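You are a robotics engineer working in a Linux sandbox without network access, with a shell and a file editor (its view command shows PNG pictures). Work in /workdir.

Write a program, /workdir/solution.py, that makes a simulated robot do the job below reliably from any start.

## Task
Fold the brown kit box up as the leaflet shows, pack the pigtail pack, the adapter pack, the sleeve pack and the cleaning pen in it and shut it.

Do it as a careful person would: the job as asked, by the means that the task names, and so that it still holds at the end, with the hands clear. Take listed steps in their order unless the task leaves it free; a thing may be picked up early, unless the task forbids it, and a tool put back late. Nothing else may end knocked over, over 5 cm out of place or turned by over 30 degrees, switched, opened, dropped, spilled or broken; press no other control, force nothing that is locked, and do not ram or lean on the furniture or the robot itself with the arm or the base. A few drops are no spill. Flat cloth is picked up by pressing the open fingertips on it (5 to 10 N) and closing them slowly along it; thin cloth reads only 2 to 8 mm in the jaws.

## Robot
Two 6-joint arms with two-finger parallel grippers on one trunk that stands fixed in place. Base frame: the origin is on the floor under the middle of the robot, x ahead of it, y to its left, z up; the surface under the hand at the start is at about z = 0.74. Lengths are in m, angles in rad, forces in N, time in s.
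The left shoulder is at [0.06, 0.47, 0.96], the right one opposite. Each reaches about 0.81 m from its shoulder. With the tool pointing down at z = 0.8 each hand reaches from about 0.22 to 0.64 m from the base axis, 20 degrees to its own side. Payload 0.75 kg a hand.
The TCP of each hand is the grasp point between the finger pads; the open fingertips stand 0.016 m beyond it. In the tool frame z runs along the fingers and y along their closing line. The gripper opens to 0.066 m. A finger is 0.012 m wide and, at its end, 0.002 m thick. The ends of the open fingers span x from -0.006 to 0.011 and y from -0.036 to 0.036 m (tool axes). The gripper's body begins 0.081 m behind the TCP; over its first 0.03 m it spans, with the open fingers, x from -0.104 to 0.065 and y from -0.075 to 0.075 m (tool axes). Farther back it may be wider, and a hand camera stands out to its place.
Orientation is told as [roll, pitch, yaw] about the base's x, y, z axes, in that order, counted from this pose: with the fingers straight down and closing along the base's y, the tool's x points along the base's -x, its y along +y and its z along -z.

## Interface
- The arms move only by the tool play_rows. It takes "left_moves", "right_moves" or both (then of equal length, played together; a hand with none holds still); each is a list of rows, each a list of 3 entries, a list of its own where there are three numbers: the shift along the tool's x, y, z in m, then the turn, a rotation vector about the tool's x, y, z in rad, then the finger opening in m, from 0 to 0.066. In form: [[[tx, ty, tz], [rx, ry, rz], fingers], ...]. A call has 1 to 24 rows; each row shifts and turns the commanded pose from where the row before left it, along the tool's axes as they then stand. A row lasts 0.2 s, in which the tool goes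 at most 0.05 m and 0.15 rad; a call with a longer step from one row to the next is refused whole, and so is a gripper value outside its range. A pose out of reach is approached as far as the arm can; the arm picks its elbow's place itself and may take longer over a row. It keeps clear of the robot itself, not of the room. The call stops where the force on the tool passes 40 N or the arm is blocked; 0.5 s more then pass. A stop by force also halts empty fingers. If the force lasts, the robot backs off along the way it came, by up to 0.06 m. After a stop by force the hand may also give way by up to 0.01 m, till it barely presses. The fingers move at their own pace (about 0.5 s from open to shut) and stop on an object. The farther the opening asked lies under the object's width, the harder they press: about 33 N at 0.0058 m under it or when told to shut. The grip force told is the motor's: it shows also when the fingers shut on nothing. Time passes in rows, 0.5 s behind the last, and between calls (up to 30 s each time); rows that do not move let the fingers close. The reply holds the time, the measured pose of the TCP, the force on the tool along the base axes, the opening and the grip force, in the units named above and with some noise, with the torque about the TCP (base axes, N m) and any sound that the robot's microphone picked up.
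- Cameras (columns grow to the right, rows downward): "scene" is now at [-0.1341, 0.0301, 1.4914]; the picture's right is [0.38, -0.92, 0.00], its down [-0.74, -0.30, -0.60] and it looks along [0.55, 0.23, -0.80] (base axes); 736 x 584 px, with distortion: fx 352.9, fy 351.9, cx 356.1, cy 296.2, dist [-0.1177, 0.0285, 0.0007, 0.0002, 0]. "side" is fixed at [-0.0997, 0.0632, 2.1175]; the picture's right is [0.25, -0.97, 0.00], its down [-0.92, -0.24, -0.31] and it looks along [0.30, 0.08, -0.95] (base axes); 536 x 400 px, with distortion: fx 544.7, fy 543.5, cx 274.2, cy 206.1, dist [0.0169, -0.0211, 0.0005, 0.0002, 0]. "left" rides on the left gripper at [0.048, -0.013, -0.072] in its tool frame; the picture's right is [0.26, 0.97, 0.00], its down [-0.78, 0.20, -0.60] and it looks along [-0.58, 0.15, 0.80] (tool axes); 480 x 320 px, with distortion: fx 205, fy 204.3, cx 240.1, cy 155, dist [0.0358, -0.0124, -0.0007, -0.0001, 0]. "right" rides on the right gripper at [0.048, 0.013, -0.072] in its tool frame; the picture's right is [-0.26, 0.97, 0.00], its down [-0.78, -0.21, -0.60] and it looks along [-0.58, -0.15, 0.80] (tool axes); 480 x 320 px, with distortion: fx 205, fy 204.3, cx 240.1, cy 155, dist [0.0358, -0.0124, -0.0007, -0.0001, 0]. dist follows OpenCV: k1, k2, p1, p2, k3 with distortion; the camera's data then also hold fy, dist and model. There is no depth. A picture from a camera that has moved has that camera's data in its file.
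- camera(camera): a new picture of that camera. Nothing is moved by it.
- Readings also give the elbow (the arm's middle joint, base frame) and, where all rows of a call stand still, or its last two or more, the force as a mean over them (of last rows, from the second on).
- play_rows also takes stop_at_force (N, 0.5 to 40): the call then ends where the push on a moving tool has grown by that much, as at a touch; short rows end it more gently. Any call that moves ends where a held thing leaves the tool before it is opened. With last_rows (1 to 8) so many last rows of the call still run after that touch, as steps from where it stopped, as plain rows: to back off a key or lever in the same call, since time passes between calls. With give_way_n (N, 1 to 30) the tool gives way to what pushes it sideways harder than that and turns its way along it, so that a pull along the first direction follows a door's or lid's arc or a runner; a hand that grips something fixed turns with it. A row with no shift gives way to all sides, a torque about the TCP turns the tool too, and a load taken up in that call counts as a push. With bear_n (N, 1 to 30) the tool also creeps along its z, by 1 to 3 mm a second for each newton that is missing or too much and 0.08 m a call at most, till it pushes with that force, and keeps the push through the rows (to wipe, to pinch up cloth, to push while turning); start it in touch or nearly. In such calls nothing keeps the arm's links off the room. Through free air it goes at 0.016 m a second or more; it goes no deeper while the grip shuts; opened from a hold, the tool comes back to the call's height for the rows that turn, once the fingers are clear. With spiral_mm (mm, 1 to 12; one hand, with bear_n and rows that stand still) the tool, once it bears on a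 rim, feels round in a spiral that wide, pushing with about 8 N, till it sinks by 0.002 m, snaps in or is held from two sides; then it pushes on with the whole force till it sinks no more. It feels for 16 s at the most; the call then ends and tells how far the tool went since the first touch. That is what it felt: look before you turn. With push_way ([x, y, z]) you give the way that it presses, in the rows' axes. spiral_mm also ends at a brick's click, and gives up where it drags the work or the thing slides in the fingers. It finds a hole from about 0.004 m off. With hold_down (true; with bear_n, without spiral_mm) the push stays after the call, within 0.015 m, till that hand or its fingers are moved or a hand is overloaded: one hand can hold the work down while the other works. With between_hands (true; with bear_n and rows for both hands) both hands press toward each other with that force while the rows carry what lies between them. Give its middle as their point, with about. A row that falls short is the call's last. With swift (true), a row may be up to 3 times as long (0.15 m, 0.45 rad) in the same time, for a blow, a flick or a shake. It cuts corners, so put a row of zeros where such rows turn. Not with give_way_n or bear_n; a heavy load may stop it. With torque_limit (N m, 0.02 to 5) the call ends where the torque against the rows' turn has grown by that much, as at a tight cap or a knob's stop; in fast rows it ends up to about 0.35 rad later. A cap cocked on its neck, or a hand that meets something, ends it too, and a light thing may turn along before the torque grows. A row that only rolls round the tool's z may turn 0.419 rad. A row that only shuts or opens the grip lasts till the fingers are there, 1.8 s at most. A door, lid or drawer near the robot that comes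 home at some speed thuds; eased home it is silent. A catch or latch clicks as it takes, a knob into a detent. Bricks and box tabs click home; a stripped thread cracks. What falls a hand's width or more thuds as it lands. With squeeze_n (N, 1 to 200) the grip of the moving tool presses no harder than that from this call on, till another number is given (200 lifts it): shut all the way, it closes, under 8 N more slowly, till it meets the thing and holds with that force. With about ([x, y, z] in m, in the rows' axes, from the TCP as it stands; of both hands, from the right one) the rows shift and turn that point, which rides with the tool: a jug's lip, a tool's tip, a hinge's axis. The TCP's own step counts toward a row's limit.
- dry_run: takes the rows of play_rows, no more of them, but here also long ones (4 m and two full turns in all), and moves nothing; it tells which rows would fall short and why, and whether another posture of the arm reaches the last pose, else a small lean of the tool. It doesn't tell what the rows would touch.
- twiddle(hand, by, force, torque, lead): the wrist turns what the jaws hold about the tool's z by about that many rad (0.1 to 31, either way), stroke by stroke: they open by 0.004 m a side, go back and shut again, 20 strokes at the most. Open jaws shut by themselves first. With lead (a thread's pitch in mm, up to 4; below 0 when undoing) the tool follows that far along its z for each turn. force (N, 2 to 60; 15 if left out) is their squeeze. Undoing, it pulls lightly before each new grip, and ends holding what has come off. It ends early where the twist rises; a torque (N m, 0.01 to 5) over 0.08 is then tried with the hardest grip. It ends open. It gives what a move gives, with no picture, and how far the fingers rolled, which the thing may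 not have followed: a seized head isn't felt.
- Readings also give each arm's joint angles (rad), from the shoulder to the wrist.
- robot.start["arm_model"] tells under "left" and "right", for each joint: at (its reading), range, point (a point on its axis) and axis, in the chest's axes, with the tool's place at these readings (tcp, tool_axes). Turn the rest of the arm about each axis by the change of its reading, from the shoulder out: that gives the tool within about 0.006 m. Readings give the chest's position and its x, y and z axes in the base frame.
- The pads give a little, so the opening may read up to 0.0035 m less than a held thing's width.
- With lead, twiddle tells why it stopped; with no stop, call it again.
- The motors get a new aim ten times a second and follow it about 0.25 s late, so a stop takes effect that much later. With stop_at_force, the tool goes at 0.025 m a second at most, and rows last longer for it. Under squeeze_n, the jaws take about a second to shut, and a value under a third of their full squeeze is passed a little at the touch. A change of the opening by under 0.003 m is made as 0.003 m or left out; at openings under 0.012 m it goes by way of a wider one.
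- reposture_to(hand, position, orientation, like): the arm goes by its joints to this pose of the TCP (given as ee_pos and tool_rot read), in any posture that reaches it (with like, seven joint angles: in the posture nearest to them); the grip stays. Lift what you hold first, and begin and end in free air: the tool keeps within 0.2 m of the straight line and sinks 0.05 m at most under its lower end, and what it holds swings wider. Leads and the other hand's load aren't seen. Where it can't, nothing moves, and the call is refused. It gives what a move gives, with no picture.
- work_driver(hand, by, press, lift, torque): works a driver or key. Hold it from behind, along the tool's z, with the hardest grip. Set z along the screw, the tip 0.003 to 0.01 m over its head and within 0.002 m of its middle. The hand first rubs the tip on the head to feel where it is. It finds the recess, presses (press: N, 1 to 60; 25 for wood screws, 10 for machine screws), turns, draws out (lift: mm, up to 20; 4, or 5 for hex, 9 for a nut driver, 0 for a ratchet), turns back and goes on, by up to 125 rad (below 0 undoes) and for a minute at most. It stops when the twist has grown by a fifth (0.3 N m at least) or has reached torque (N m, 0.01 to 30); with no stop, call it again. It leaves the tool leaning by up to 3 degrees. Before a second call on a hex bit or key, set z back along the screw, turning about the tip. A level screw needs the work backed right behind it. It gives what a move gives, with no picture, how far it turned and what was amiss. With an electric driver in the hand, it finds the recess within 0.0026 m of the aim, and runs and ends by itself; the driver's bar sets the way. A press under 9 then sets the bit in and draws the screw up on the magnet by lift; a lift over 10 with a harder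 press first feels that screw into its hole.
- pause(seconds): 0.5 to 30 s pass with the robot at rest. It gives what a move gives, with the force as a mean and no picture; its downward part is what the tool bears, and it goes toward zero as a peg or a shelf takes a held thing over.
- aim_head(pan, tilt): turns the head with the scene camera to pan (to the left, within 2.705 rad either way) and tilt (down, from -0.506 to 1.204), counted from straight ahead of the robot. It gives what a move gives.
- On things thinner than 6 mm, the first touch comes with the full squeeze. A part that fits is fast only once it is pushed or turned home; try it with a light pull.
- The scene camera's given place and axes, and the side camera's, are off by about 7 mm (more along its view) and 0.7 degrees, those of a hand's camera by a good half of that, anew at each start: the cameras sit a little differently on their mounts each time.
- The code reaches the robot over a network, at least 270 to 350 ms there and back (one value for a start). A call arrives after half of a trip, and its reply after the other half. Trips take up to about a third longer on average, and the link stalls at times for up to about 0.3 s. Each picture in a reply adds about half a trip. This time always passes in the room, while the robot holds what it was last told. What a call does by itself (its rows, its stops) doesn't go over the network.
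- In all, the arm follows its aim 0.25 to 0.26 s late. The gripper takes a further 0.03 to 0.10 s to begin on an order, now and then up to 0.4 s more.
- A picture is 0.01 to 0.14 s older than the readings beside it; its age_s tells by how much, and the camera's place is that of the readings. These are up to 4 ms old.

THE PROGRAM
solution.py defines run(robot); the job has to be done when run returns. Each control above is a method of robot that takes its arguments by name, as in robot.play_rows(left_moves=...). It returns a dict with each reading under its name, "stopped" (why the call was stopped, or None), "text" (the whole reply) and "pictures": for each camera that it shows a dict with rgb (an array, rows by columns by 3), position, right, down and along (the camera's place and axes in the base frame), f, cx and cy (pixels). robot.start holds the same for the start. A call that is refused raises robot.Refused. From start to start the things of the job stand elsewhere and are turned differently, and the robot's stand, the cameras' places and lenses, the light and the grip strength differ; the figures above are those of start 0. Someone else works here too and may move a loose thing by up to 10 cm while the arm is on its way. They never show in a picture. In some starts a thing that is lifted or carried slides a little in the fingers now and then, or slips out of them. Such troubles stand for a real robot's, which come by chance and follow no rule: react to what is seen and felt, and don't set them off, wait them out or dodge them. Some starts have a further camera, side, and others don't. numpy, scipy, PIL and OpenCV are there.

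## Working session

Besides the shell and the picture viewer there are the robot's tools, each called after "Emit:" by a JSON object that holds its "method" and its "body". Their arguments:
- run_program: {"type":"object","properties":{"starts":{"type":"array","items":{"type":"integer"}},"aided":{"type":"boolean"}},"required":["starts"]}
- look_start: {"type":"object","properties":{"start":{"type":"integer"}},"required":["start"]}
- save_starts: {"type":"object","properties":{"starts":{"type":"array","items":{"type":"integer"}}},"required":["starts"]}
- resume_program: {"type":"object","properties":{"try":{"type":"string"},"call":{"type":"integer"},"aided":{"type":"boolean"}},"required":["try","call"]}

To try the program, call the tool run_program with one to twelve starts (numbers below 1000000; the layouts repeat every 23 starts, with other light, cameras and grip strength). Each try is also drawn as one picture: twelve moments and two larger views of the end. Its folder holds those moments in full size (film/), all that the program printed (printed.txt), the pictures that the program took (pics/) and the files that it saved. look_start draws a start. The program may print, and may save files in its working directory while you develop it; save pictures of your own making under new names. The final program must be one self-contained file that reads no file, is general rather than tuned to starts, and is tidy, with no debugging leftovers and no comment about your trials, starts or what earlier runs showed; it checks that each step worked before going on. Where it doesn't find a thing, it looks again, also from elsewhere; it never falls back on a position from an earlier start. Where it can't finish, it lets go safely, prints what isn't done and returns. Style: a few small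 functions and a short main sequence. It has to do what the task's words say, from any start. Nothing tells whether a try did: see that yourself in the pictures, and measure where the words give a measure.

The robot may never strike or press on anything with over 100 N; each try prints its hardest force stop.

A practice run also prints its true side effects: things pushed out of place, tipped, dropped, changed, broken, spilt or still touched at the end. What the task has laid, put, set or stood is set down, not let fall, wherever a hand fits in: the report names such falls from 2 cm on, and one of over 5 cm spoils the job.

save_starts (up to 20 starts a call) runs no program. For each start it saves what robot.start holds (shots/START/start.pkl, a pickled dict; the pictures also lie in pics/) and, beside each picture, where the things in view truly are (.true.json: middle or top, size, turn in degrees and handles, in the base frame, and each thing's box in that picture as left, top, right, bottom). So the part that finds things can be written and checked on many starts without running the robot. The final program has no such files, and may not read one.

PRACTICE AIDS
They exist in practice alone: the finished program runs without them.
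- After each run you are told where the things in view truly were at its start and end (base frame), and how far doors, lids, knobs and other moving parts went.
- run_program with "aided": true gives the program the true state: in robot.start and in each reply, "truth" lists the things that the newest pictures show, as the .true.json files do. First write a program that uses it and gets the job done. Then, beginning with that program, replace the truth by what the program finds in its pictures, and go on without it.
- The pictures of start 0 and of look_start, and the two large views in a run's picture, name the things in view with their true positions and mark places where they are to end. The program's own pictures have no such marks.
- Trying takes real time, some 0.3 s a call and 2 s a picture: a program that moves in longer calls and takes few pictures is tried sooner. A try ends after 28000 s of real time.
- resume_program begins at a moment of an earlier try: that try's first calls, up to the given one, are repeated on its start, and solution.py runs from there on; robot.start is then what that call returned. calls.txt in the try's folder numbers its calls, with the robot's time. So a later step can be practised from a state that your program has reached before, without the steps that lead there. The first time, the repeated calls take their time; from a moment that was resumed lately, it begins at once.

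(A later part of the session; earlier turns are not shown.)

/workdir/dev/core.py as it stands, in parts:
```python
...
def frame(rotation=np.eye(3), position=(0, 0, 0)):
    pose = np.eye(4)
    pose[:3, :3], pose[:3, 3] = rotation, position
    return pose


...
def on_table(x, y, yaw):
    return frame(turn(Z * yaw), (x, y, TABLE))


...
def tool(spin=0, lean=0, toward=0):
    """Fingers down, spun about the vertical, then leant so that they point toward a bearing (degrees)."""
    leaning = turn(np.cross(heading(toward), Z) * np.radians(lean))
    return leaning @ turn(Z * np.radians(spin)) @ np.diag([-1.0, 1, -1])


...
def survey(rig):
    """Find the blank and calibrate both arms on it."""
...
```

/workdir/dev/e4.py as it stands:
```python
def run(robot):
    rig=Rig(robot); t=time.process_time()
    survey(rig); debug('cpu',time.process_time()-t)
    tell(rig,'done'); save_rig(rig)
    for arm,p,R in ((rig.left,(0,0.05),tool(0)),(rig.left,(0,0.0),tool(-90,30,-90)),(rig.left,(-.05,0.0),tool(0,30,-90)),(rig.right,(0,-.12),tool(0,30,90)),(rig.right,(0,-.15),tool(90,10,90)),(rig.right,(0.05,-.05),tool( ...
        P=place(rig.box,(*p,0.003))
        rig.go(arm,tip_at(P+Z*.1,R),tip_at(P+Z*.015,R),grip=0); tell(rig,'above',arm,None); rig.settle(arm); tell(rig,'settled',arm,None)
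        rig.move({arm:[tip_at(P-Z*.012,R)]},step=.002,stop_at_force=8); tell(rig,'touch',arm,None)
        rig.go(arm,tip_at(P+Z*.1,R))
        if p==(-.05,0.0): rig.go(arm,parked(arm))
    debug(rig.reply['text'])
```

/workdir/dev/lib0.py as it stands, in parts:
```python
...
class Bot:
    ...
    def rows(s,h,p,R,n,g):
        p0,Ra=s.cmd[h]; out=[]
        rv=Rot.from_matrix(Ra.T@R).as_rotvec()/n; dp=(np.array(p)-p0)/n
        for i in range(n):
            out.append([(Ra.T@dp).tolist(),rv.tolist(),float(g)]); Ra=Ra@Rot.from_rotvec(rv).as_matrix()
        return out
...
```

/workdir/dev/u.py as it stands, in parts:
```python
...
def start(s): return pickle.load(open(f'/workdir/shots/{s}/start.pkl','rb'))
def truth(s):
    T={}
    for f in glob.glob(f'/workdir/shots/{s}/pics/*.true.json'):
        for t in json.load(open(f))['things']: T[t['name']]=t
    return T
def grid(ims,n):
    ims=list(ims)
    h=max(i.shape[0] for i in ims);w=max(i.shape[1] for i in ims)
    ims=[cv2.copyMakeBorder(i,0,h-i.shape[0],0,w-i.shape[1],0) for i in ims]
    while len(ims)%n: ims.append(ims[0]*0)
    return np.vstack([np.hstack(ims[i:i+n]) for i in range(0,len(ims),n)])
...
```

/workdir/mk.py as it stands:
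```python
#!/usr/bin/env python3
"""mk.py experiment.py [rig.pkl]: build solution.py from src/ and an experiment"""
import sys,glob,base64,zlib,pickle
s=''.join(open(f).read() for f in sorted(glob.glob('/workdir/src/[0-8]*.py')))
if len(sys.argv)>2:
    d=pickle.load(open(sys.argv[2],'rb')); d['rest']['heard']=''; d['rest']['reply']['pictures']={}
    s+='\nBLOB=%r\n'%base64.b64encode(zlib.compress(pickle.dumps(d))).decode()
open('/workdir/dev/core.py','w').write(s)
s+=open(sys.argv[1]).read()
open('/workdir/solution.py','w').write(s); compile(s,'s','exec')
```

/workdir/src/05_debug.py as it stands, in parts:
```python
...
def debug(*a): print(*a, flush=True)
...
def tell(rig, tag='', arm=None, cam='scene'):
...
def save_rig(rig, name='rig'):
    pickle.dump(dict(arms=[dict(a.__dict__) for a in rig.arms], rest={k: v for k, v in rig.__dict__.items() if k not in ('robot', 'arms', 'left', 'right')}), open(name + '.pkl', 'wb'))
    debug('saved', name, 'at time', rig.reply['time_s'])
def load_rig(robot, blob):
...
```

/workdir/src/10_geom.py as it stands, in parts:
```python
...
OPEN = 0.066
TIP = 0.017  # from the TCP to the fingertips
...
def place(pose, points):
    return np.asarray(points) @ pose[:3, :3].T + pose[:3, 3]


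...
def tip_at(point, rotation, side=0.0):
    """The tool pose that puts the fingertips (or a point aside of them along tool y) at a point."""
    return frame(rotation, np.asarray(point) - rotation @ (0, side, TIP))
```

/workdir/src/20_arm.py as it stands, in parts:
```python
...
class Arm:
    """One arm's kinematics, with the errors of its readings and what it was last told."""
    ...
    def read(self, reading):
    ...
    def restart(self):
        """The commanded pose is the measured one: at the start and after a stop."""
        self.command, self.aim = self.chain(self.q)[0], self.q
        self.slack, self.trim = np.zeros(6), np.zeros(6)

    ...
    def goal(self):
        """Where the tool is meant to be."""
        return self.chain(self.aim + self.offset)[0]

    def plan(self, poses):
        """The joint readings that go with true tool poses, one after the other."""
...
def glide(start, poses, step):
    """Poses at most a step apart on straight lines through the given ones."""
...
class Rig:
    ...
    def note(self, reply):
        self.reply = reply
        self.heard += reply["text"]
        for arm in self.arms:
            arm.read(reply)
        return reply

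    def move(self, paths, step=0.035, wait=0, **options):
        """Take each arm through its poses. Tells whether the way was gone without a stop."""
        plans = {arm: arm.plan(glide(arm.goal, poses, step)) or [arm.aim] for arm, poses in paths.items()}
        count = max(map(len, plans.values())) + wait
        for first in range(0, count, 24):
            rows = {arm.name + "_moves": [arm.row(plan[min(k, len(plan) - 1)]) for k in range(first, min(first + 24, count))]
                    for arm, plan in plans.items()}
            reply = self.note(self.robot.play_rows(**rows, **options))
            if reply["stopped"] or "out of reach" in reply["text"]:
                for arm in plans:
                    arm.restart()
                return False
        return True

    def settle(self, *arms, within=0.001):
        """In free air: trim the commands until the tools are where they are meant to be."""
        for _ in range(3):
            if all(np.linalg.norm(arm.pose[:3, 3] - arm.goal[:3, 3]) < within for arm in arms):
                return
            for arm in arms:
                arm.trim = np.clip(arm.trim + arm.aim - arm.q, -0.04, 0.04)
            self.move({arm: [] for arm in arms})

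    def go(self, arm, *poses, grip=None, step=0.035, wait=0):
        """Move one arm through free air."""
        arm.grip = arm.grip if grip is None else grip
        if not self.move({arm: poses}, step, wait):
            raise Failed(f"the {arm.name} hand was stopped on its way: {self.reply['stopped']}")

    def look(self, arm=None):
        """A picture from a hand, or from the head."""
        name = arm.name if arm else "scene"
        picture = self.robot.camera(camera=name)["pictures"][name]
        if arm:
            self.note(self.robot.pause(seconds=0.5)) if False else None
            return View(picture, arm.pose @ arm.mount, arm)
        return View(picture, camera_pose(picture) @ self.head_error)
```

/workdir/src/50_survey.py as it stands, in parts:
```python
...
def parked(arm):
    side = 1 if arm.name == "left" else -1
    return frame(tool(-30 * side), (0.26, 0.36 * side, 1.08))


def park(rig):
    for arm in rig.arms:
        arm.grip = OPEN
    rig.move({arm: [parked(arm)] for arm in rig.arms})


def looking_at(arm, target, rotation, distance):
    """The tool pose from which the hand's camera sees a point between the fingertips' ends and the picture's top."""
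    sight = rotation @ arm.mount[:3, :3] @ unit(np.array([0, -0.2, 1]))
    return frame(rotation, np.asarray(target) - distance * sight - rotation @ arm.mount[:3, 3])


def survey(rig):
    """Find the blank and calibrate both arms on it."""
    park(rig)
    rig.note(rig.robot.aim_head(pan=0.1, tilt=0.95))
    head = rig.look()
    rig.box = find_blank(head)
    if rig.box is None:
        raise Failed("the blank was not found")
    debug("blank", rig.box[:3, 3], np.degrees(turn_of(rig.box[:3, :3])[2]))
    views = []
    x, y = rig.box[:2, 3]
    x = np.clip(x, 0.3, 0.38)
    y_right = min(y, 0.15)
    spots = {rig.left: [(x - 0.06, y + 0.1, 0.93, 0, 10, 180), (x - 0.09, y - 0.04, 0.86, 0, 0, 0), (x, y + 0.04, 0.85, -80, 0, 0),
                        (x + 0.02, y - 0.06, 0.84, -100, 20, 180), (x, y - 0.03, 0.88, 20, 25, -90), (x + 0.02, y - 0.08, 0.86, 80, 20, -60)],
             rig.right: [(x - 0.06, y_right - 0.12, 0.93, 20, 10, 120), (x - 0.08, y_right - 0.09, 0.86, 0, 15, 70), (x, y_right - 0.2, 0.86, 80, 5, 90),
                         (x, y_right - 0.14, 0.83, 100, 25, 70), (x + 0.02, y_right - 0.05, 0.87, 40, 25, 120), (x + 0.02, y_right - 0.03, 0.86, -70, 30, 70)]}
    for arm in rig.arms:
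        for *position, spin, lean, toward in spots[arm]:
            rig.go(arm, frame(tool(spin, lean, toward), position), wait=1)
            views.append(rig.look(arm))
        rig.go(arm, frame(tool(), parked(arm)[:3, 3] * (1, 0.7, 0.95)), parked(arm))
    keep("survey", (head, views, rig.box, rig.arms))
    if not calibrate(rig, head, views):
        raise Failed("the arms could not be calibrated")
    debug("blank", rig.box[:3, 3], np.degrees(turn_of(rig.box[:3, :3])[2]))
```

Emit:
{"method": "run_program", "body": {"starts": [7], "aided": true}}

```text
start 7: the program crashed; ended at 42 s after 24 calls; force stops 0; side effects: none; picture: runs/006_start7/film.png
truly, at the start (base frame, m): brown kit box middle [0.398, 0.134, 0.741], turned 4.0 degrees; pigtail pack middle [0.546, -0.128, 0.75], turned 83.0 degrees; brown kit box inside top [0.398, 0.136, 0.743], turned 4.0 degrees; adapter pack middle [0.391, -0.226, 0.751], turned 18.0 degrees; sleeve pack middle [0.463, -0.126, 0.749], turned 102.0 degrees; cleaning pen middle [0.318, -0.105, 0.749], turned -67.0 degrees; brown kit box left side middle [0.28, 0.125, 0.741], turned to 0.0 degrees (shut 90.0, open 0.0); brown kit box inner wall middle [0.411, -0.043, 0.741], turned to -0.0 degrees (shut 90.0, open 0.0); brown kit box left back ear middle [0.271, 0.242, 0.741], turned to 0.0 degrees (shut 90.0, open 0.0); brown kit box back wall middle [0.389, 0.252, 0.741], turned to -0.0 degrees (shut 90.0, open 0.0); brown kit box left front ear middle [0.289, 0.008, 0.741], turned to -0.0 degrees (shut 90.0, open 0.0); brown kit box wall top middle [0.409, -0.013, 0.741], turned to -0.0 degrees (shut 90.0, open 0.0); brown kit box front wall middle [0.407, 0.016, 0.741], turned to -0.0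 degrees (shut 90.0, open 0.0); brown kit box right side middle [0.515, 0.143, 0.741], turned to 0.0 degrees (shut 90.0, open 0.0); brown kit box right back ear middle [0.506, 0.261, 0.741], turned to 0.0 degrees (shut 90.0, open 0.0); brown kit box left lid wing middle [0.272, 0.36, 0.741], turned to 0.0 degrees (shut 90.0, open 0.0)
truly, at the end (base frame, m): brown kit box middle [0.398, 0.134, 0.741], turned 4.0 degrees; pigtail pack middle [0.546, -0.128, 0.75], turned 83.0 degrees; brown kit box inside top [0.398, 0.136, 0.743], turned 4.0 degrees; adapter pack middle [0.391, -0.226, 0.751], turned 18.0 degrees; sleeve pack middle [0.463, -0.126, 0.749], turned 102.0 degrees; cleaning pen middle [0.318, -0.105, 0.749], turned -67.0 degrees; brown kit box front wall middle [0.407, 0.016, 0.741], turned to -0.0 degrees (shut 90.0, open 0.0); brown kit box wall top middle [0.409, -0.013, 0.741], turned to -0.0 degrees (shut 90.0, open 0.0); brown kit box inner wall middle [0.411, -0.043, 0.741], turned to -0.0 degrees (shut 90.0, open 0.0); brown kit box left front ear middle [0.289, 0.008, 0.741], turned to -0.0 degrees (shut 90.0, open 0.0); brown kit box left side middle [0.28, 0.125, 0.741], turned to 0.0 degrees (shut 90.0, open 0.0); brown kit box right front ear middle [0.524, 0.026, 0.741], turned to -0.0 degrees (shut 90.0, open 0.0); brown kit box right side middle [0.515, 0.143, 0.741], turned to 0.0 degrees (shut 90.0, open 0.0); brown kit box back wall middle [0.389, 0.252, 0.741], turned to -0.0 degrees (shut 90.0, open 0.0); brown kit box left back ear middle [0.271, 0.242, 0.741], turned to 0.0 degrees (shut 90.0, open 0.0); brown kit box right back ear middle [0.506, 0.261, 0.741], turned to 0.0 degrees (shut 90.0, open 0.0)
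truly, parts that move: brown kit box left side turns from 90 (shut) to 0 (open) degrees: 0 at the start, 0 to 0 on the way, 0 at the end; brown kit box inner wall turns from 90 (shut) to 0 (open) degrees: -0 at the start, -0 to -0 on the way, -0 at the end; brown kit box left back ear turns from 90 (shut) to 0 (open) degrees: 0 at the start, 0 to 0 on the way, 0 at the end; brown kit box back wall turns from 90 (shut) to 0 (open) degrees: -0 at the start, -0 to -0 on the way, -0 at the end; brown kit box left front ear turns from 90 (shut) to 0 (open) degrees: -0 at the start, -0 to -0 on the way, -0 at the end; brown kit box wall top turns from 90 (shut) to 0 (open) degrees: -0 at the start, -0 to -0 on the way, -0 at the end; brown kit box front wall turns from 90 (shut) to 0 (open) degrees: -0 at the start, -0 to -0 on the way, -0 at the end; brown kit box right side turns from 90 (shut) to 0 (open) degrees: 0 at the start, 0 to 0 on the way, 0 at the end
blank [0.416 0.148 0.74 ] 6.000000000000001
Traceback (most recent call last):
  File "solution.py", line 533, in run
    survey(rig); debug('cpu',time.process_time()-t)
    ~~~~~~^^^^^
  File "solution.py", line 524, in survey
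    rig.go(arm, frame(tool(spin, lean, toward), position), wait=1)
    ~~~~~~^^^^^^^^^^^^^^^^^^^^^^^^^^^^^^^^^^^^^^^^^^^^^^^^^^^^^^^^
  File "solution.py", line 261, in go
    if not self.move({arm: poses}, step, wait):
           ~~~~~~~~~^^^^^^^^^^^^^^^^^^^^^^^^^^
  File "solution.py", line 237, in move
    plans = {arm: arm.plan(glide(arm.goal, poses, step)) or [arm.aim] for arm, poses in paths.items()}
                  ~~~~~~~~^^^^^^^^^^^^^^^^^^^^^^^^^^^^^^
  File "solution.py", line 192, in plan
    raise Failed(f"the {self.name} hand does not reach {pose[:3, 3].round(3)}")
<run_path>.Failed: the right hand does not reach [0.396 0.08  0.862]
```

```bash
cd /workdir; python3 - <<'E'
s=open('src/50_survey.py').read()
a=s.index("def looking_at"); b=s.index("def survey")
s=s[:a]+'''def survey_poses(arm, box):
    """Tool poses from which a hand sees much of the blank."""
    x = np.clip(box[0, 3], 0.33, 0.38)
    if arm.name == "left":
        y = np.clip(box[1, 3], 0.1, 0.22)
        spots = [(-0.06, 0.1, 0.93, 0, 10, 180), (-0.07, -0.04, 0.87, 0, 0, 0), (0, 0.04, 0.85, -80, 0, 0),
                 (0.01, -0.02, 0.85, -100, 15, 180), (0, -0.03, 0.88, 20, 25, -90), (0.02, -0.06, 0.86, 75, 20, -60)]
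    else:
        y = np.clip(box[1, 3], 0.0, 0.14)
        spots = [(-0.06, -0.12, 0.93, 20, 10, 120), (-0.07, -0.09, 0.87, 0, 15, 70), (0, -0.2, 0.86, 80, 5, 90),
                 (0, -0.14, 0.83, 100, 25, 70), (0.01, -0.1, 0.87, 40, 25, 110), (0.01, -0.08, 0.86, -60, 30, 65)]
    return [frame(tool(*spot[3:]), (x + spot[0], y + spot[1], spot[2])) for spot in spots]


'''+s[b:]
a=s.index("    x, y = rig.box[:2, 3]"); b=s.index("            views.append")
s=s[:a]+'''    for arm in rig.arms:
        for pose in survey_poses(arm, rig.box):
            rig.go(arm, pose, wait=1)
'''+s[b:]
open('src/50_survey.py','w').write(s)
s=open('src/20_arm.py').read()
s=s.replace("            self.note(self.robot.pause(seconds=0.5)) if False else None\n","")
open('src/20_arm.py','w').write(s)
E
./mk.py dev/e4.py; cd dev; cat > x.py <<'E'
from u import *
from core import *
for s in (7,13,16,18,1,10):
    st=start(s); t=truth(s)['brown kit box']; box=on_table(*t['centre'][:2],np.radians(t['yaw']))
    for h in('left','right'):
        a=Arm(h,st); P=a.plan(glide(a.goal,[parked(a)]+survey_poses(a,box)+[frame(tool(), parked(a)[:3, 3] * (1, 0.7, 0.95)), parked(a)],.035)); print(s,h,len(P),np.min(P,0).round(2),np.max(P,0).round(2))
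E
time python3 x.py
```

```text
7 left 77 [ 0.5  -0.43  1.22 -0.    0.69 -1.04] [0.98 0.71 1.95 0.49 1.65 2.07]
7 right 81 [ 0.5  -0.43  0.95 -0.    0.62 -0.97] [1.11 0.84 1.94 0.44 1.65 1.96]
13 left 75 [ 0.5  -0.43  1.57 -0.    0.57 -1.09] [1.01 0.47 2.12 0.55 1.65 2.03]
13 right 82 [ 0.5  -0.43  1.14 -0.    0.55 -0.85] [1.2  0.73 1.94 0.44 1.65 2.08]
16 left 84 [ 0.5  -0.43  0.92 -0.    0.65 -0.94] [1.14 0.68 1.97 0.49 1.65 2.25]
16 right 75 [ 0.19 -0.43  1.74 -0.    0.38 -1.34] [1.07 0.4  2.1  0.64 1.65 1.68]
18 left 75 [ 0.5  -0.43  1.66 -0.    0.55 -1.15] [0.97 0.43 2.18 0.57 1.64 1.95]
18 right 83 [ 0.5  -0.43  1.14 -0.    0.55 -0.85] [1.2  0.73 1.94 0.44 1.65 2.08]
1 left 78 [ 0.5  -0.43  1.24 -0.    0.69 -1.05] [0.98 0.7  1.95 0.5  1.65 2.06]
1 right 80 [ 0.46 -0.43  0.92 -0.    0.63 -0.96] [1.11 0.86 1.94 0.44 1.65 1.96]
10 left 75 [ 0.47 -0.43  1.54 -0.    0.62 -1.19] [0.86 0.54 2.03 0.54 1.65 1.84]
10 right 82 [ 0.5  -0.43  0.91 -0.    0.63 -0.96] [1.11 0.86 1.94 0.44 1.65 1.97]
real	0m1.038s
user	0m1.139s
sys	0m0.060s
```

Emit:
{"method": "run_program", "body": {"starts": [7], "aided": true}}

```text
start 7: the program ran to its end; ended at 128 s after 67 calls; force stops 0; side effects: none; picture: runs/007_start7/film.png
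truly, at the start (base frame, m): brown kit box middle [0.398, 0.134, 0.741], turned 4.0 degrees; pigtail pack middle [0.546, -0.128, 0.75], turned 83.0 degrees; brown kit box inside top [0.398, 0.136, 0.743], turned 4.0 degrees; adapter pack middle [0.391, -0.226, 0.751], turned 18.0 degrees; sleeve pack middle [0.463, -0.126, 0.749], turned 102.0 degrees; cleaning pen middle [0.318, -0.105, 0.749], turned -67.0 degrees; brown kit box left side middle [0.28, 0.125, 0.741], turned to 0.0 degrees (shut 90.0, open 0.0); brown kit box inner wall middle [0.411, -0.043, 0.741], turned to -0.0 degrees (shut 90.0, open 0.0); brown kit box left back ear middle [0.271, 0.242, 0.741], turned to 0.0 degrees (shut 90.0, open 0.0); brown kit box back wall middle [0.389, 0.252, 0.741], turned to -0.0 degrees (shut 90.0, open 0.0); brown kit box left front ear middle [0.289, 0.008, 0.741], turned to -0.0 degrees (shut 90.0, open 0.0); brown kit box wall top middle [0.409, -0.013, 0.741], turned to -0.0 degrees (shut 90.0, open 0.0); brown kit box front wall middle [0.407, 0.016, 0.741], turned to -0.0 degrees (shut 90.0, open 0.0); brown kit box right side middle [0.515, 0.143, 0.741], turned to 0.0 degrees (shut 90.0, open 0.0); brown kit box right back ear middle [0.506, 0.261, 0.741], turned to 0.0 degrees (shut 90.0, open 0.0); brown kit box left lid wing middle [0.272, 0.36, 0.741], turned to 0.0 degrees (shut 90.0, open 0.0)
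truly, at the end (base frame, m): brown kit box middle [0.401, 0.132, 0.742], turned 5.0 degrees; pigtail pack middle [0.546, -0.128, 0.75], turned 83.0 degrees; brown kit box inside top [0.401, 0.134, 0.743], turned 5.0 degrees; adapter pack middle [0.391, -0.226, 0.751], turned 18.0 degrees; sleeve pack middle [0.463, -0.126, 0.749], turned 102.0 degrees; cleaning pen middle [0.318, -0.105, 0.749], turned -67.0 degrees; brown kit box front wall middle [0.411, 0.014, 0.742], turned to 0.0 degrees (shut 90.0, open 0.0); brown kit box right front ear middle [0.528, 0.025, 0.742], turned to 0.0 degrees (shut 90.0, open 0.0); brown kit box wall top middle [0.413, -0.016, 0.742], turned to -0.0 degrees (shut 90.0, open 0.0); brown kit box right side middle [0.519, 0.142, 0.742], turned to 0.0 degrees (shut 90.0, open 0.0); brown kit box inner wall middle [0.415, -0.045, 0.742], turned to 0.0 degrees (shut 90.0, open 0.0); brown kit box left front ear middle [0.293, 0.005, 0.742], turned to 0.0 degrees (shut 90.0, open 0.0); brown kit box left side middle [0.283, 0.122, 0.742], turned to 0.0 degrees (shut 90.0, open 0.0); brown kit box back wall middle [0.391, 0.25, 0.742], turned to -0.0 degrees (shut 90.0, open 0.0); brown kit box right back ear middle [0.509, 0.259, 0.742], turned to 0.0 degrees (shut 90.0, open 0.0); brown kit box left back ear middle [0.274, 0.239, 0.742], turned to 0.0 degrees (shut 90.0, open 0.0)
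truly, parts that move: brown kit box left side turns from 90 (shut) to 0 (open) degrees: 0 at the start, 0 to 0 on the way, 0 at the end; brown kit box inner wall turns from 90 (shut) to 0 (open) degrees: -0 at the start, -0 to -0 on the way, 0 at the end; brown kit box left back ear turns from 90 (shut) to 0 (open) degrees: 0 at the start, 0 to 0 on the way, 0 at the end; brown kit box back wall turns from 90 (shut) to 0 (open) degrees: -0 at the start, -0 to -0 on the way, -0 at the end; brown kit box left front ear turns from 90 (shut) to 0 (open) degrees: -0 at the start, -0 to -0 on the way, 0 at the end; brown kit box wall top turns from 90 (shut) to 0 (open) degrees: -0 at the start, -0 to -0 on the way, -0 at the end; brown kit box front wall turns from 90 (shut) to 0 (open) degrees: -0 at the start, -0 to -0 on the way, 0 at the end; brown kit box right side turns from 90 (shut) to 0 (open) degrees: 0 at the start, 0 to 0 on the way, 0 at the end
.6 15.8] goal [-0. -0. 18.] F [-2.  1.  3.] w 0.0 
   76 settled   tip [ 1.1  0.3 17.3] goal [-0. -0. 18.] F [-3.  3.  1.] w 0.0 
   79 touch   tip [ 4.  -4.2  8.3] goal [ 4.  -4.2  8.3] F [ 4. -2. -0.] w 0.0 stopped in row 10 (left hand): the force on the tool changed by as much as was asked; the 
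   85 above   tip [-54.1   4.   18. ] goal [-50.   0.  18.] F [ 0. -0.  2.] w 0.0 
   88 settled   tip [-50.4   0.1  15.6] goal [-50.   0.  18.] F [-2.  1. -0.] w 0.0 
   91 touch   tip [-44.4  -5.3   3.5] goal [-44.4  -5.3   3.5] F [ 1. -1.  0.] w 0.0 stopped in row 12 (left hand): the force on the tool changed by as much as was asked; the 
   99 above   tip [  -0.6 -124.4   10.3] goal [  -0. -120.   18.] F [0. 0. 3.] w 0.0 
  102 settled   tip [  -2.7 -120.8   13.2] goal [  -0. -120.   18.] F [ 3.  2. -5.] w 0.0 
  105 touch   tip [   2.  -116.6   17.9] goal [   2.  -116.6   17.9] F [1. 2. 0.] w 0.0 stopped in row 10 (right hand): the force on the tool changed by as much as was asked; the
  111 above   tip [  -1.9 -150.3   17.3] goal [  -0. -150.   18.] F [1. 1. 2.] w 0.0 
  114 settled   tip [   0.1 -150.9   15.5] goal [  -0. -150.   18.] F [-4. -3. -1.] w 0.0 
  117 touch   tip [   2.  -149.3    3.6] goal [   2.  -149.3    3.6] F [5. 4. 0.] w 0.0 stopped in row 11 (right hand): the force on the tool changed by as much as was asked; the
  121 above   tip [ 48.1 -51.1  15.5] goal [ 50. -50.  18.] F [-8. -7.  3.] w 0.0 
  124 settled   tip [ 49.9 -50.6  17.3] goal [ 50. -50.  18.] F [-4. -5.  1.] w 0.0 
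  127 touch   tip [ 49.9 -50.    7.8] goal [ 49.9 -50.    7.8] F [-2. -2.  1.] w 0.0 stopped in row 8 (right hand): the force on the tool changed by as much as was asked; the 
time_s: 128.2
left_ee_pos: [0.264, 0.3709, 1.0791]
left_tool_rot: [0.073, 0.011, -0.581]
left_force: [0.1, 0.0, 0.4]
left_ft_torque: [0.05, 0.02, -0.05]
left_grip_width: 0.0
left_grip_force: 24.5
left_joint angles: [0.518, -0.433, 0.0, 1.934, -0.075, 1.646, -0.07]
left_elbow: [-0.0018, 0.5061, 1.2572]
right_ee_pos: [0.4561, 0.0646, 0.8444]
right_tool_rot: [-0.346, -0.557, 1.688]
right_force: [0.5, 1.0, -3.9]
right_ft_torque: [0.11, -0.05, -0.03]
right_grip_width: 0.0
right_grip_force: 23.4
right_joint angles: [0.899, 0.862, 0.0, 1.072, 0.206, 0.583, -0.824]
right_elbow: [0.2261, -0.261, 1.11]
right joints allow a turn about the tool's z of: [3.84, -2.094]
chest position: [-0.0001, -0.0002, 0.96]
chest axes: [[1.0, 0.0, 0.0], [0.0, 1.0, 0.0], [0.0, 0.0, 1.0]]
head pan, tilt: [0.098, 0.949]
```

```bash
cd /workdir; head -16 runs/007_start7/printed.txt; sed -n '25,36p' runs/007_start7/calls.txt; cd dev; cat > x.py <<'E'
from u import *
from core import *
head,views,box,arms=pickle.load(open('../runs/007_start7/survey.pkl','rb'))
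cv2.imwrite('a.png',cv2.resize(grid([v['rgb'][:,:,::-1] for v in views],4),None,fx=.7,fy=.7))
E
python3 x.py
```

```text
blank [0.416 0.148 0.74 ] 6.000000000000001
calibration [440, 218, 237, 175, 128, 173, 160, 222, 200, 283, 272, 190, 154] rms 0.65 2.9
calibration [440, 218, 237, 175, 128, 173, 160, 222, 200, 282, 270, 190, 154] rms 0.65 2.9
calibration [440, 218, 237, 175, 128, 173, 160, 222, 200, 282, 270, 190, 154] rms 0.65 2.9
[-0.0115  0.0038  0.0087  0.0043 -0.0013  0.0123] [[-0.028  -0.0104  0.0032  0.0782 -0.0163  0.033   0.0013  0.0015  0.0019 -0.0016  0.0029 -0.0031]
 [ 0.0273 -0.0033  0.0091 -0.0563 -0.0562  0.0772 -0.0046  0.003   0.0021  0.0058 -0.001  -0.0067]]
blank [0.4037 0.1337 0.74  ] 4.797136416106792
cpu 4.846764929
   53 done box [0.398, 0.134, 0.741] yaw 4.0 tilt 0 | 
saved rig at time 53.0
   61 above   tip [-2.2 49.9 16.3] goal [-0. 50. 18.] F [ 0. -1.  2.] w 0.0 
   64 settled   tip [-3.  52.6 13.7] goal [-0. 50. 18.] F [-0.  0. -5.] w 0.0 
   67 touch   tip [ 0.9 50.   3.6] goal [ 0.9 50.   3.6] F [ 1. -3.  2.] w 0.0 stopped in row 13 (left hand): the force on the tool changed by as much as was asked; the 
   73 above   tip [-1.7  3.6 15.8] goal [-0. -0. 18.] F [-2.  1.  3.] w 0.0 
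   76 settled   tip [ 1.1  0.3 17.3] goal [-0. -0. 18.] F [-3.  3.  1.] w 0.0 
   79 touch   tip [ 4.  -4.2  8.3] goal [ 4.  -4.2  8.3] F [ 4. -2. -0.] w 0.0 stopped in row 10 (left hand): the force on the tool changed by as much as was asked; the 
25 43.9 s play_rows
26 44.2 s camera
27 48.5 s play_rows
28 48.8 s camera
29 53.0 s play_rows
30 57.3 s camera
31 60.7 s play_rows
32 61.7 s play_rows
33 62.8 s play_rows
34 63.8 s play_rows
35 67.3 s play_rows
36 68.7 s play_rows
```

View /workdir/dev/a.png

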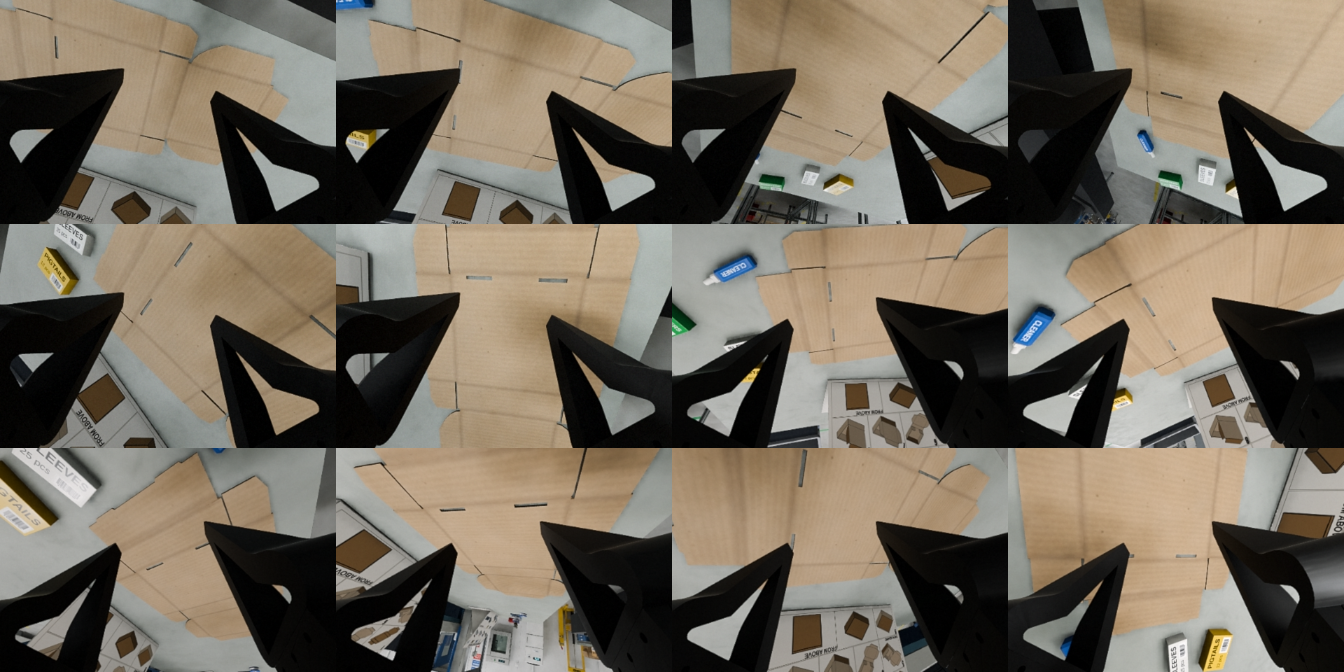

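```bash
cd /workdir; python3 - <<'E'
s=open('src/20_arm.py').read()
s=s.replace("""                arm.trim = np.clip(arm.trim + arm.aim - arm.q, -0.04, 0.04)
""","""                miss = np.where(np.abs(arm.aim - arm.q) > 0.0015, arm.aim - arm.q, 0)
                arm.trim = np.clip(arm.trim + 0.8 * miss, -0.04, 0.04)
                arm.slack = np.where(miss, np.sign(miss), arm.slack)
""")
s=s.replace("""            if reply["stopped"] or "out of reach" in reply["text"]:
""","""            log(self, rows, options)
            if reply["stopped"] or "out of reach" in reply["text"]:
""")
open('src/20_arm.py','w').write(s)
E
cat >> src/05_debug.py <<'E'
def log(rig, rows, options):
    with open('moves.pkl', 'ab') as f:
        pickle.dump(dict(t=rig.reply['time_s'], stopped=rig.reply['stopped'], text=rig.reply['text'], options=options, n={k: len(v) for k, v in rows.items()}, arms={a.name: dict(q=a.q, aim=a.aim, slack=a.slack, trim=a.trim, command=a.command, force=a.force, pose=a.pose) for a in rig.arms}), f)
def extra(rig):
    debug('   ', [l for l in rig.reply['text'].split('\n') if not any(l.startswith(p) for p in ('time_s', 'left_', 'right_', 'chest', 'head', 'left joints', 'right joints'))])
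E
cat > dev/e5.py <<'E'
def B(rig,x,y,z): return place(rig.box,np.array([x,y,z])/1000)
def Rb(rig,*a): return rig.box[:3,:3]@tool(*a)
def press(rig,arm,force,poses=(),hold=False,step=.004,wait=6):
    way=(arm.pose[:3,:3].T@-Z).tolist()
    return rig.move({arm:list(poses)},step=step,wait=wait,bear_n=force,push_way=way,**({'hold_down':True} if hold else {}))
def run(robot):
    rig=load_rig(robot,BLOB); L,R=rig.arms
    RL=Rb(rig,0,20,-90)
    rig.go(L,tip_at(B(rig,0,20,100),RL),tip_at(B(rig,0,20,12),RL),grip=0); tell(rig,'above',L,None); rig.settle(L); tell(rig,'settled',L,None)
    press(rig,L,8,hold=True); tell(rig,'hold',L,None); extra(rig); L.restart()
    RR=Rb(rig,0,40,90); side=-0.034
    def T(y,z): return tip_at(B(rig,0,y,z),RR,side)
    rig.go(R,T(-215,100),T(-215,10),grip=OPEN); tell(rig,'above',R,None); rig.settle(R); tell(rig,'settled',R,None)
    press(rig,R,3); tell(rig,'down',R,'right'); extra(rig); R.restart()
    debug(place(np.linalg.inv(rig.box)@R.pose,(0,side,TIP)))
    for k in range(5):
        press(rig,R,3,[frame(R.goal[:3,:3],R.goal[:3,3]+rig.box[:3,1]*.005)],wait=0); R.restart(); tell(rig,'slide',R); debug(place(np.linalg.inv(rig.box)@R.pose,(0,side,TIP)),L.force)
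    rig.look(R)
    for k in range(4):
        rig.move({R:[frame(R.goal[:3,:3],R.goal[:3,3]+rig.box[:3,1]*.002+Z*.005)]}); tell(rig,'lift',R); debug(place(np.linalg.inv(rig.box)@R.pose,(0,side,TIP)),L.force)
    rig.look(R); save_rig(rig)
E
cp runs/007_start7/rig.pkl dev/rig7.pkl; ./mk.py dev/e5.py dev/rig7.pkl
```

```text
(no output)
```

Emit:
{"method": "resume_program", "body": {"try": "007_start7", "call": 29, "aided": true}}

```text
start 7: the program ran to its end; ended at 87 s after 31 calls; force stops 0; side effects: kit box is still touched; kit box inner is still touched; picture: runs/008_start7/film.png
truly, at the start (base frame, m): brown kit box middle [0.398, 0.134, 0.741], turned 4.0 degrees; pigtail pack middle [0.546, -0.128, 0.75], turned 83.0 degrees; brown kit box inside top [0.398, 0.136, 0.743], turned 4.0 degrees; adapter pack middle [0.391, -0.226, 0.751], turned 18.0 degrees; sleeve pack middle [0.463, -0.126, 0.749], turned 102.0 degrees; cleaning pen middle [0.318, -0.105, 0.749], turned -67.0 degrees; brown kit box left side middle [0.28, 0.125, 0.741], turned to 0.0 degrees (shut 90.0, open 0.0); brown kit box inner wall middle [0.411, -0.043, 0.741], turned to -0.0 degrees (shut 90.0, open 0.0); brown kit box left back ear middle [0.271, 0.242, 0.741], turned to 0.0 degrees (shut 90.0, open 0.0); brown kit box back wall middle [0.389, 0.252, 0.741], turned to -0.0 degrees (shut 90.0, open 0.0); brown kit box left front ear middle [0.289, 0.008, 0.741], turned to -0.0 degrees (shut 90.0, open 0.0); brown kit box wall top middle [0.409, -0.013, 0.741], turned to -0.0 degrees (shut 90.0, open 0.0); brown kit box front wall middle [0.407, 0.016, 0.741], turned to -0.0 degrees (shut 90.0, open 0.0); brown kit box right side middle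 [0.515, 0.143, 0.741], turned to 0.0 degrees (shut 90.0, open 0.0); brown kit box right back ear middle [0.506, 0.261, 0.741], turned to 0.0 degrees (shut 90.0, open 0.0); brown kit box left lid wing middle [0.272, 0.36, 0.741], turned to 0.0 degrees (shut 90.0, open 0.0)
truly, at the end (base frame, m): brown kit box middle [0.402, 0.137, 0.741], turned 5.0 degrees; pigtail pack middle [0.546, -0.128, 0.75], turned 83.0 degrees; brown kit box inside top [0.402, 0.138, 0.743], turned 5.0 degrees; adapter pack middle [0.391, -0.226, 0.751], turned 18.0 degrees; sleeve pack middle [0.474, -0.126, 0.749], turned 97.0 degrees; cleaning pen middle [0.318, -0.105, 0.749], turned -67.0 degrees; brown kit box inner wall middle [0.418, -0.04, 0.743], turned to 0.0 degrees (shut 90.0, open 0.0); brown kit box wall top middle [0.415, -0.011, 0.743], turned to 0.2 degrees (shut 90.0, open 0.0); brown kit box front wall middle [0.413, 0.019, 0.742], turned to 1.3 degrees (shut 90.0, open 0.0); brown kit box back wall middle [0.391, 0.254, 0.741], turned to 0.0 degrees (shut 90.0, open 0.0); brown kit box right side middle [0.52, 0.147, 0.742], turned to 0.0 degrees (shut 90.0, open 0.0); brown kit box left side middle [0.284, 0.126, 0.742], turned to 0.0 degrees (shut 90.0, open 0.0); brown kit box right front ear middle [0.53, 0.03, 0.742], turned to 0.0 degrees (shut 90.0, open 0.0); brown kit box right back ear middle [0.509, 0.264, 0.742], turned to 0.0 degrees (shut 90.0, open 0.0); brown kit box left front ear middle [0.295, 0.009, 0.742], turned to 0.0 degrees (shut 90.0, open 0.0); brown kit box left back ear middle [0.274, 0.243, 0.742], turned to 0.0 degrees (shut 90.0, open 0.0)
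truly, parts that move: brown kit box left side turns from 90 (shut) to 0 (open) degrees: 0 at the start, 0 to 0 on the way, 0 at the end; brown kit box inner wall turns from 90 (shut) to 0 (open) degrees: -0 at the start, -0 to -0 on the way, 0 at the end; brown kit box left back ear turns from 90 (shut) to 0 (open) degrees: 0 at the start, 0 to 0 on the way, 0 at the end; brown kit box back wall turns from 90 (shut) to 0 (open) degrees: -0 at the start, -0 to -0 on the way, 0 at the end; brown kit box left front ear turns from 90 (shut) to 0 (open) degrees: -0 at the start, -0 to -0 on the way, 0 at the end; brown kit box wall top turns from 90 (shut) to 0 (open) degrees: -0 at the start, -0 to 0.2 on the way, 0.2 at the end; brown kit box front wall turns from 90 (shut) to 0 (open) degrees: -0 at the start, -0 to 1.3 on the way, 1.3 at the end; brown kit box right side turns from 90 (shut) to 0 (open) degrees: 0 at the start, 0 to 0 on the way, 0 at the end
   57 above   tip [-2.7 18.6 10. ] goal [-0. 20. 12.] F [-0. -0.  3.] w 0.0 
   60 settled   tip [ 1.4 19.7 13.2] goal [-0. 20. 12.] F [ 0.  0. -5.] w 0.0 
   62 hold   tip [ 6.  16.3  4.1] goal [-0. 20. 12.] F [-5.  4.  9.] w 0.0 
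    []
   66 above   tip [  -1.9 -189.9   31.8] goal [  -0.  -189.    31.9] F [-1. -0.  3.] w 66.0 
   69 settled   tip [   0.4 -188.8   31.4] goal [  -0.  -189.    31.9] F [ 1.  1. -5.] w 66.0 
   71 down box [0.4, 0.132, 0.741] yaw 5.0 tilt 0 |  tip [   4.6 -186.    30.3] goal [  -0.  -189.    31.9] F [-5. -4.  3.] w 66.0 
    []
[ 0.0052 -0.2118  0.0081]
   73 slide box [0.4, 0.132, 0.741] yaw 5.0 tilt 0 |  tip [   5.4 -182.1   22.1] goal [   5.4 -182.1   22.1] F [-8. -6.  7.] w 66.0 
[ 0.006  -0.2079 -0.    ] [-4.1  3.  11.1]
   75 slide box [0.4, 0.132, 0.741] yaw 5.0 tilt 0 |  tip [  10.8 -178.8   21.9] goal [  10.8 -178.8   21.9] F [-7. -8. 11.] w 65.8 
[ 0.011  -0.2047 -0.0002] [-4.4  4.7 11.5]
   76 slide box [0.401, 0.132, 0.741] yaw 5.0 tilt 0 |  tip [  16.9 -177.9   22.2] goal [  16.9 -177.9   22.2] F [-7. -8. 10.] w 65.8 
[ 0.0169 -0.2038  0.0002] [-3.5  3.7 10.1]
   78 slide box [0.401, 0.135, 0.741] yaw 5.0 tilt 0 |  tip [  21.4 -175.8   22. ] goal [  21.4 -175.8   22. ] F [ -6. -10.  10.] w 65.8 
[ 0.0212 -0.2018  0.0001] [-3.5  4.   8.4]
   80 slide box [0.402, 0.136, 0.741] yaw 5.0 tilt 0 |  tip [  23.3 -173.7   21.9] goal [  23.3 -173.7   21.9] F [ -7. -11.  10.] w 66.0 
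[ 0.0229 -0.1998  0.0001] [-3.6  5.2 10.1]
   82 lift box [0.402, 0.136, 0.741] yaw 5.0 tilt 0 |  tip [  23.2 -173.3   21.5] goal [  23.3 -171.7   26.9] F [-2. -7.  1.] w 66.0 
[ 0.0229 -0.1997  0.    ] [-5.5  6.  13. ]
   84 lift box [0.402, 0.136, 0.741] yaw 5.0 tilt 0 |  tip [  21.5 -173.1   21.2] goal [  23.3 -169.7   31.9] F [-3. -9. -2.] w 66.0 
[ 0.0212 -0.1996 -0.0001] [-4.9  5.4 11. ]
   85 lift box [0.402, 0.136, 0.741] yaw 5.0 tilt 0 |  tip [  21.4 -173.1   21.5] goal [  23.3 -167.7   36.9] F [-1. -9. -4.] w 66.0 
[ 0.0209 -0.1997  0.0004] [-5.4  4.6 10.6]
   86 lift box [0.402, 0.137, 0.741] yaw 5.0 tilt 0 | FW=1  tip [  21.4 -173.1   22.6] goal [  23.3 -165.7   41.9] F [ 4. -5. -6.] w 66.0 
[ 0.0209 -0.1998  0.0016] [-4.1  4.7 10.9]
saved rig at time 86.4
```

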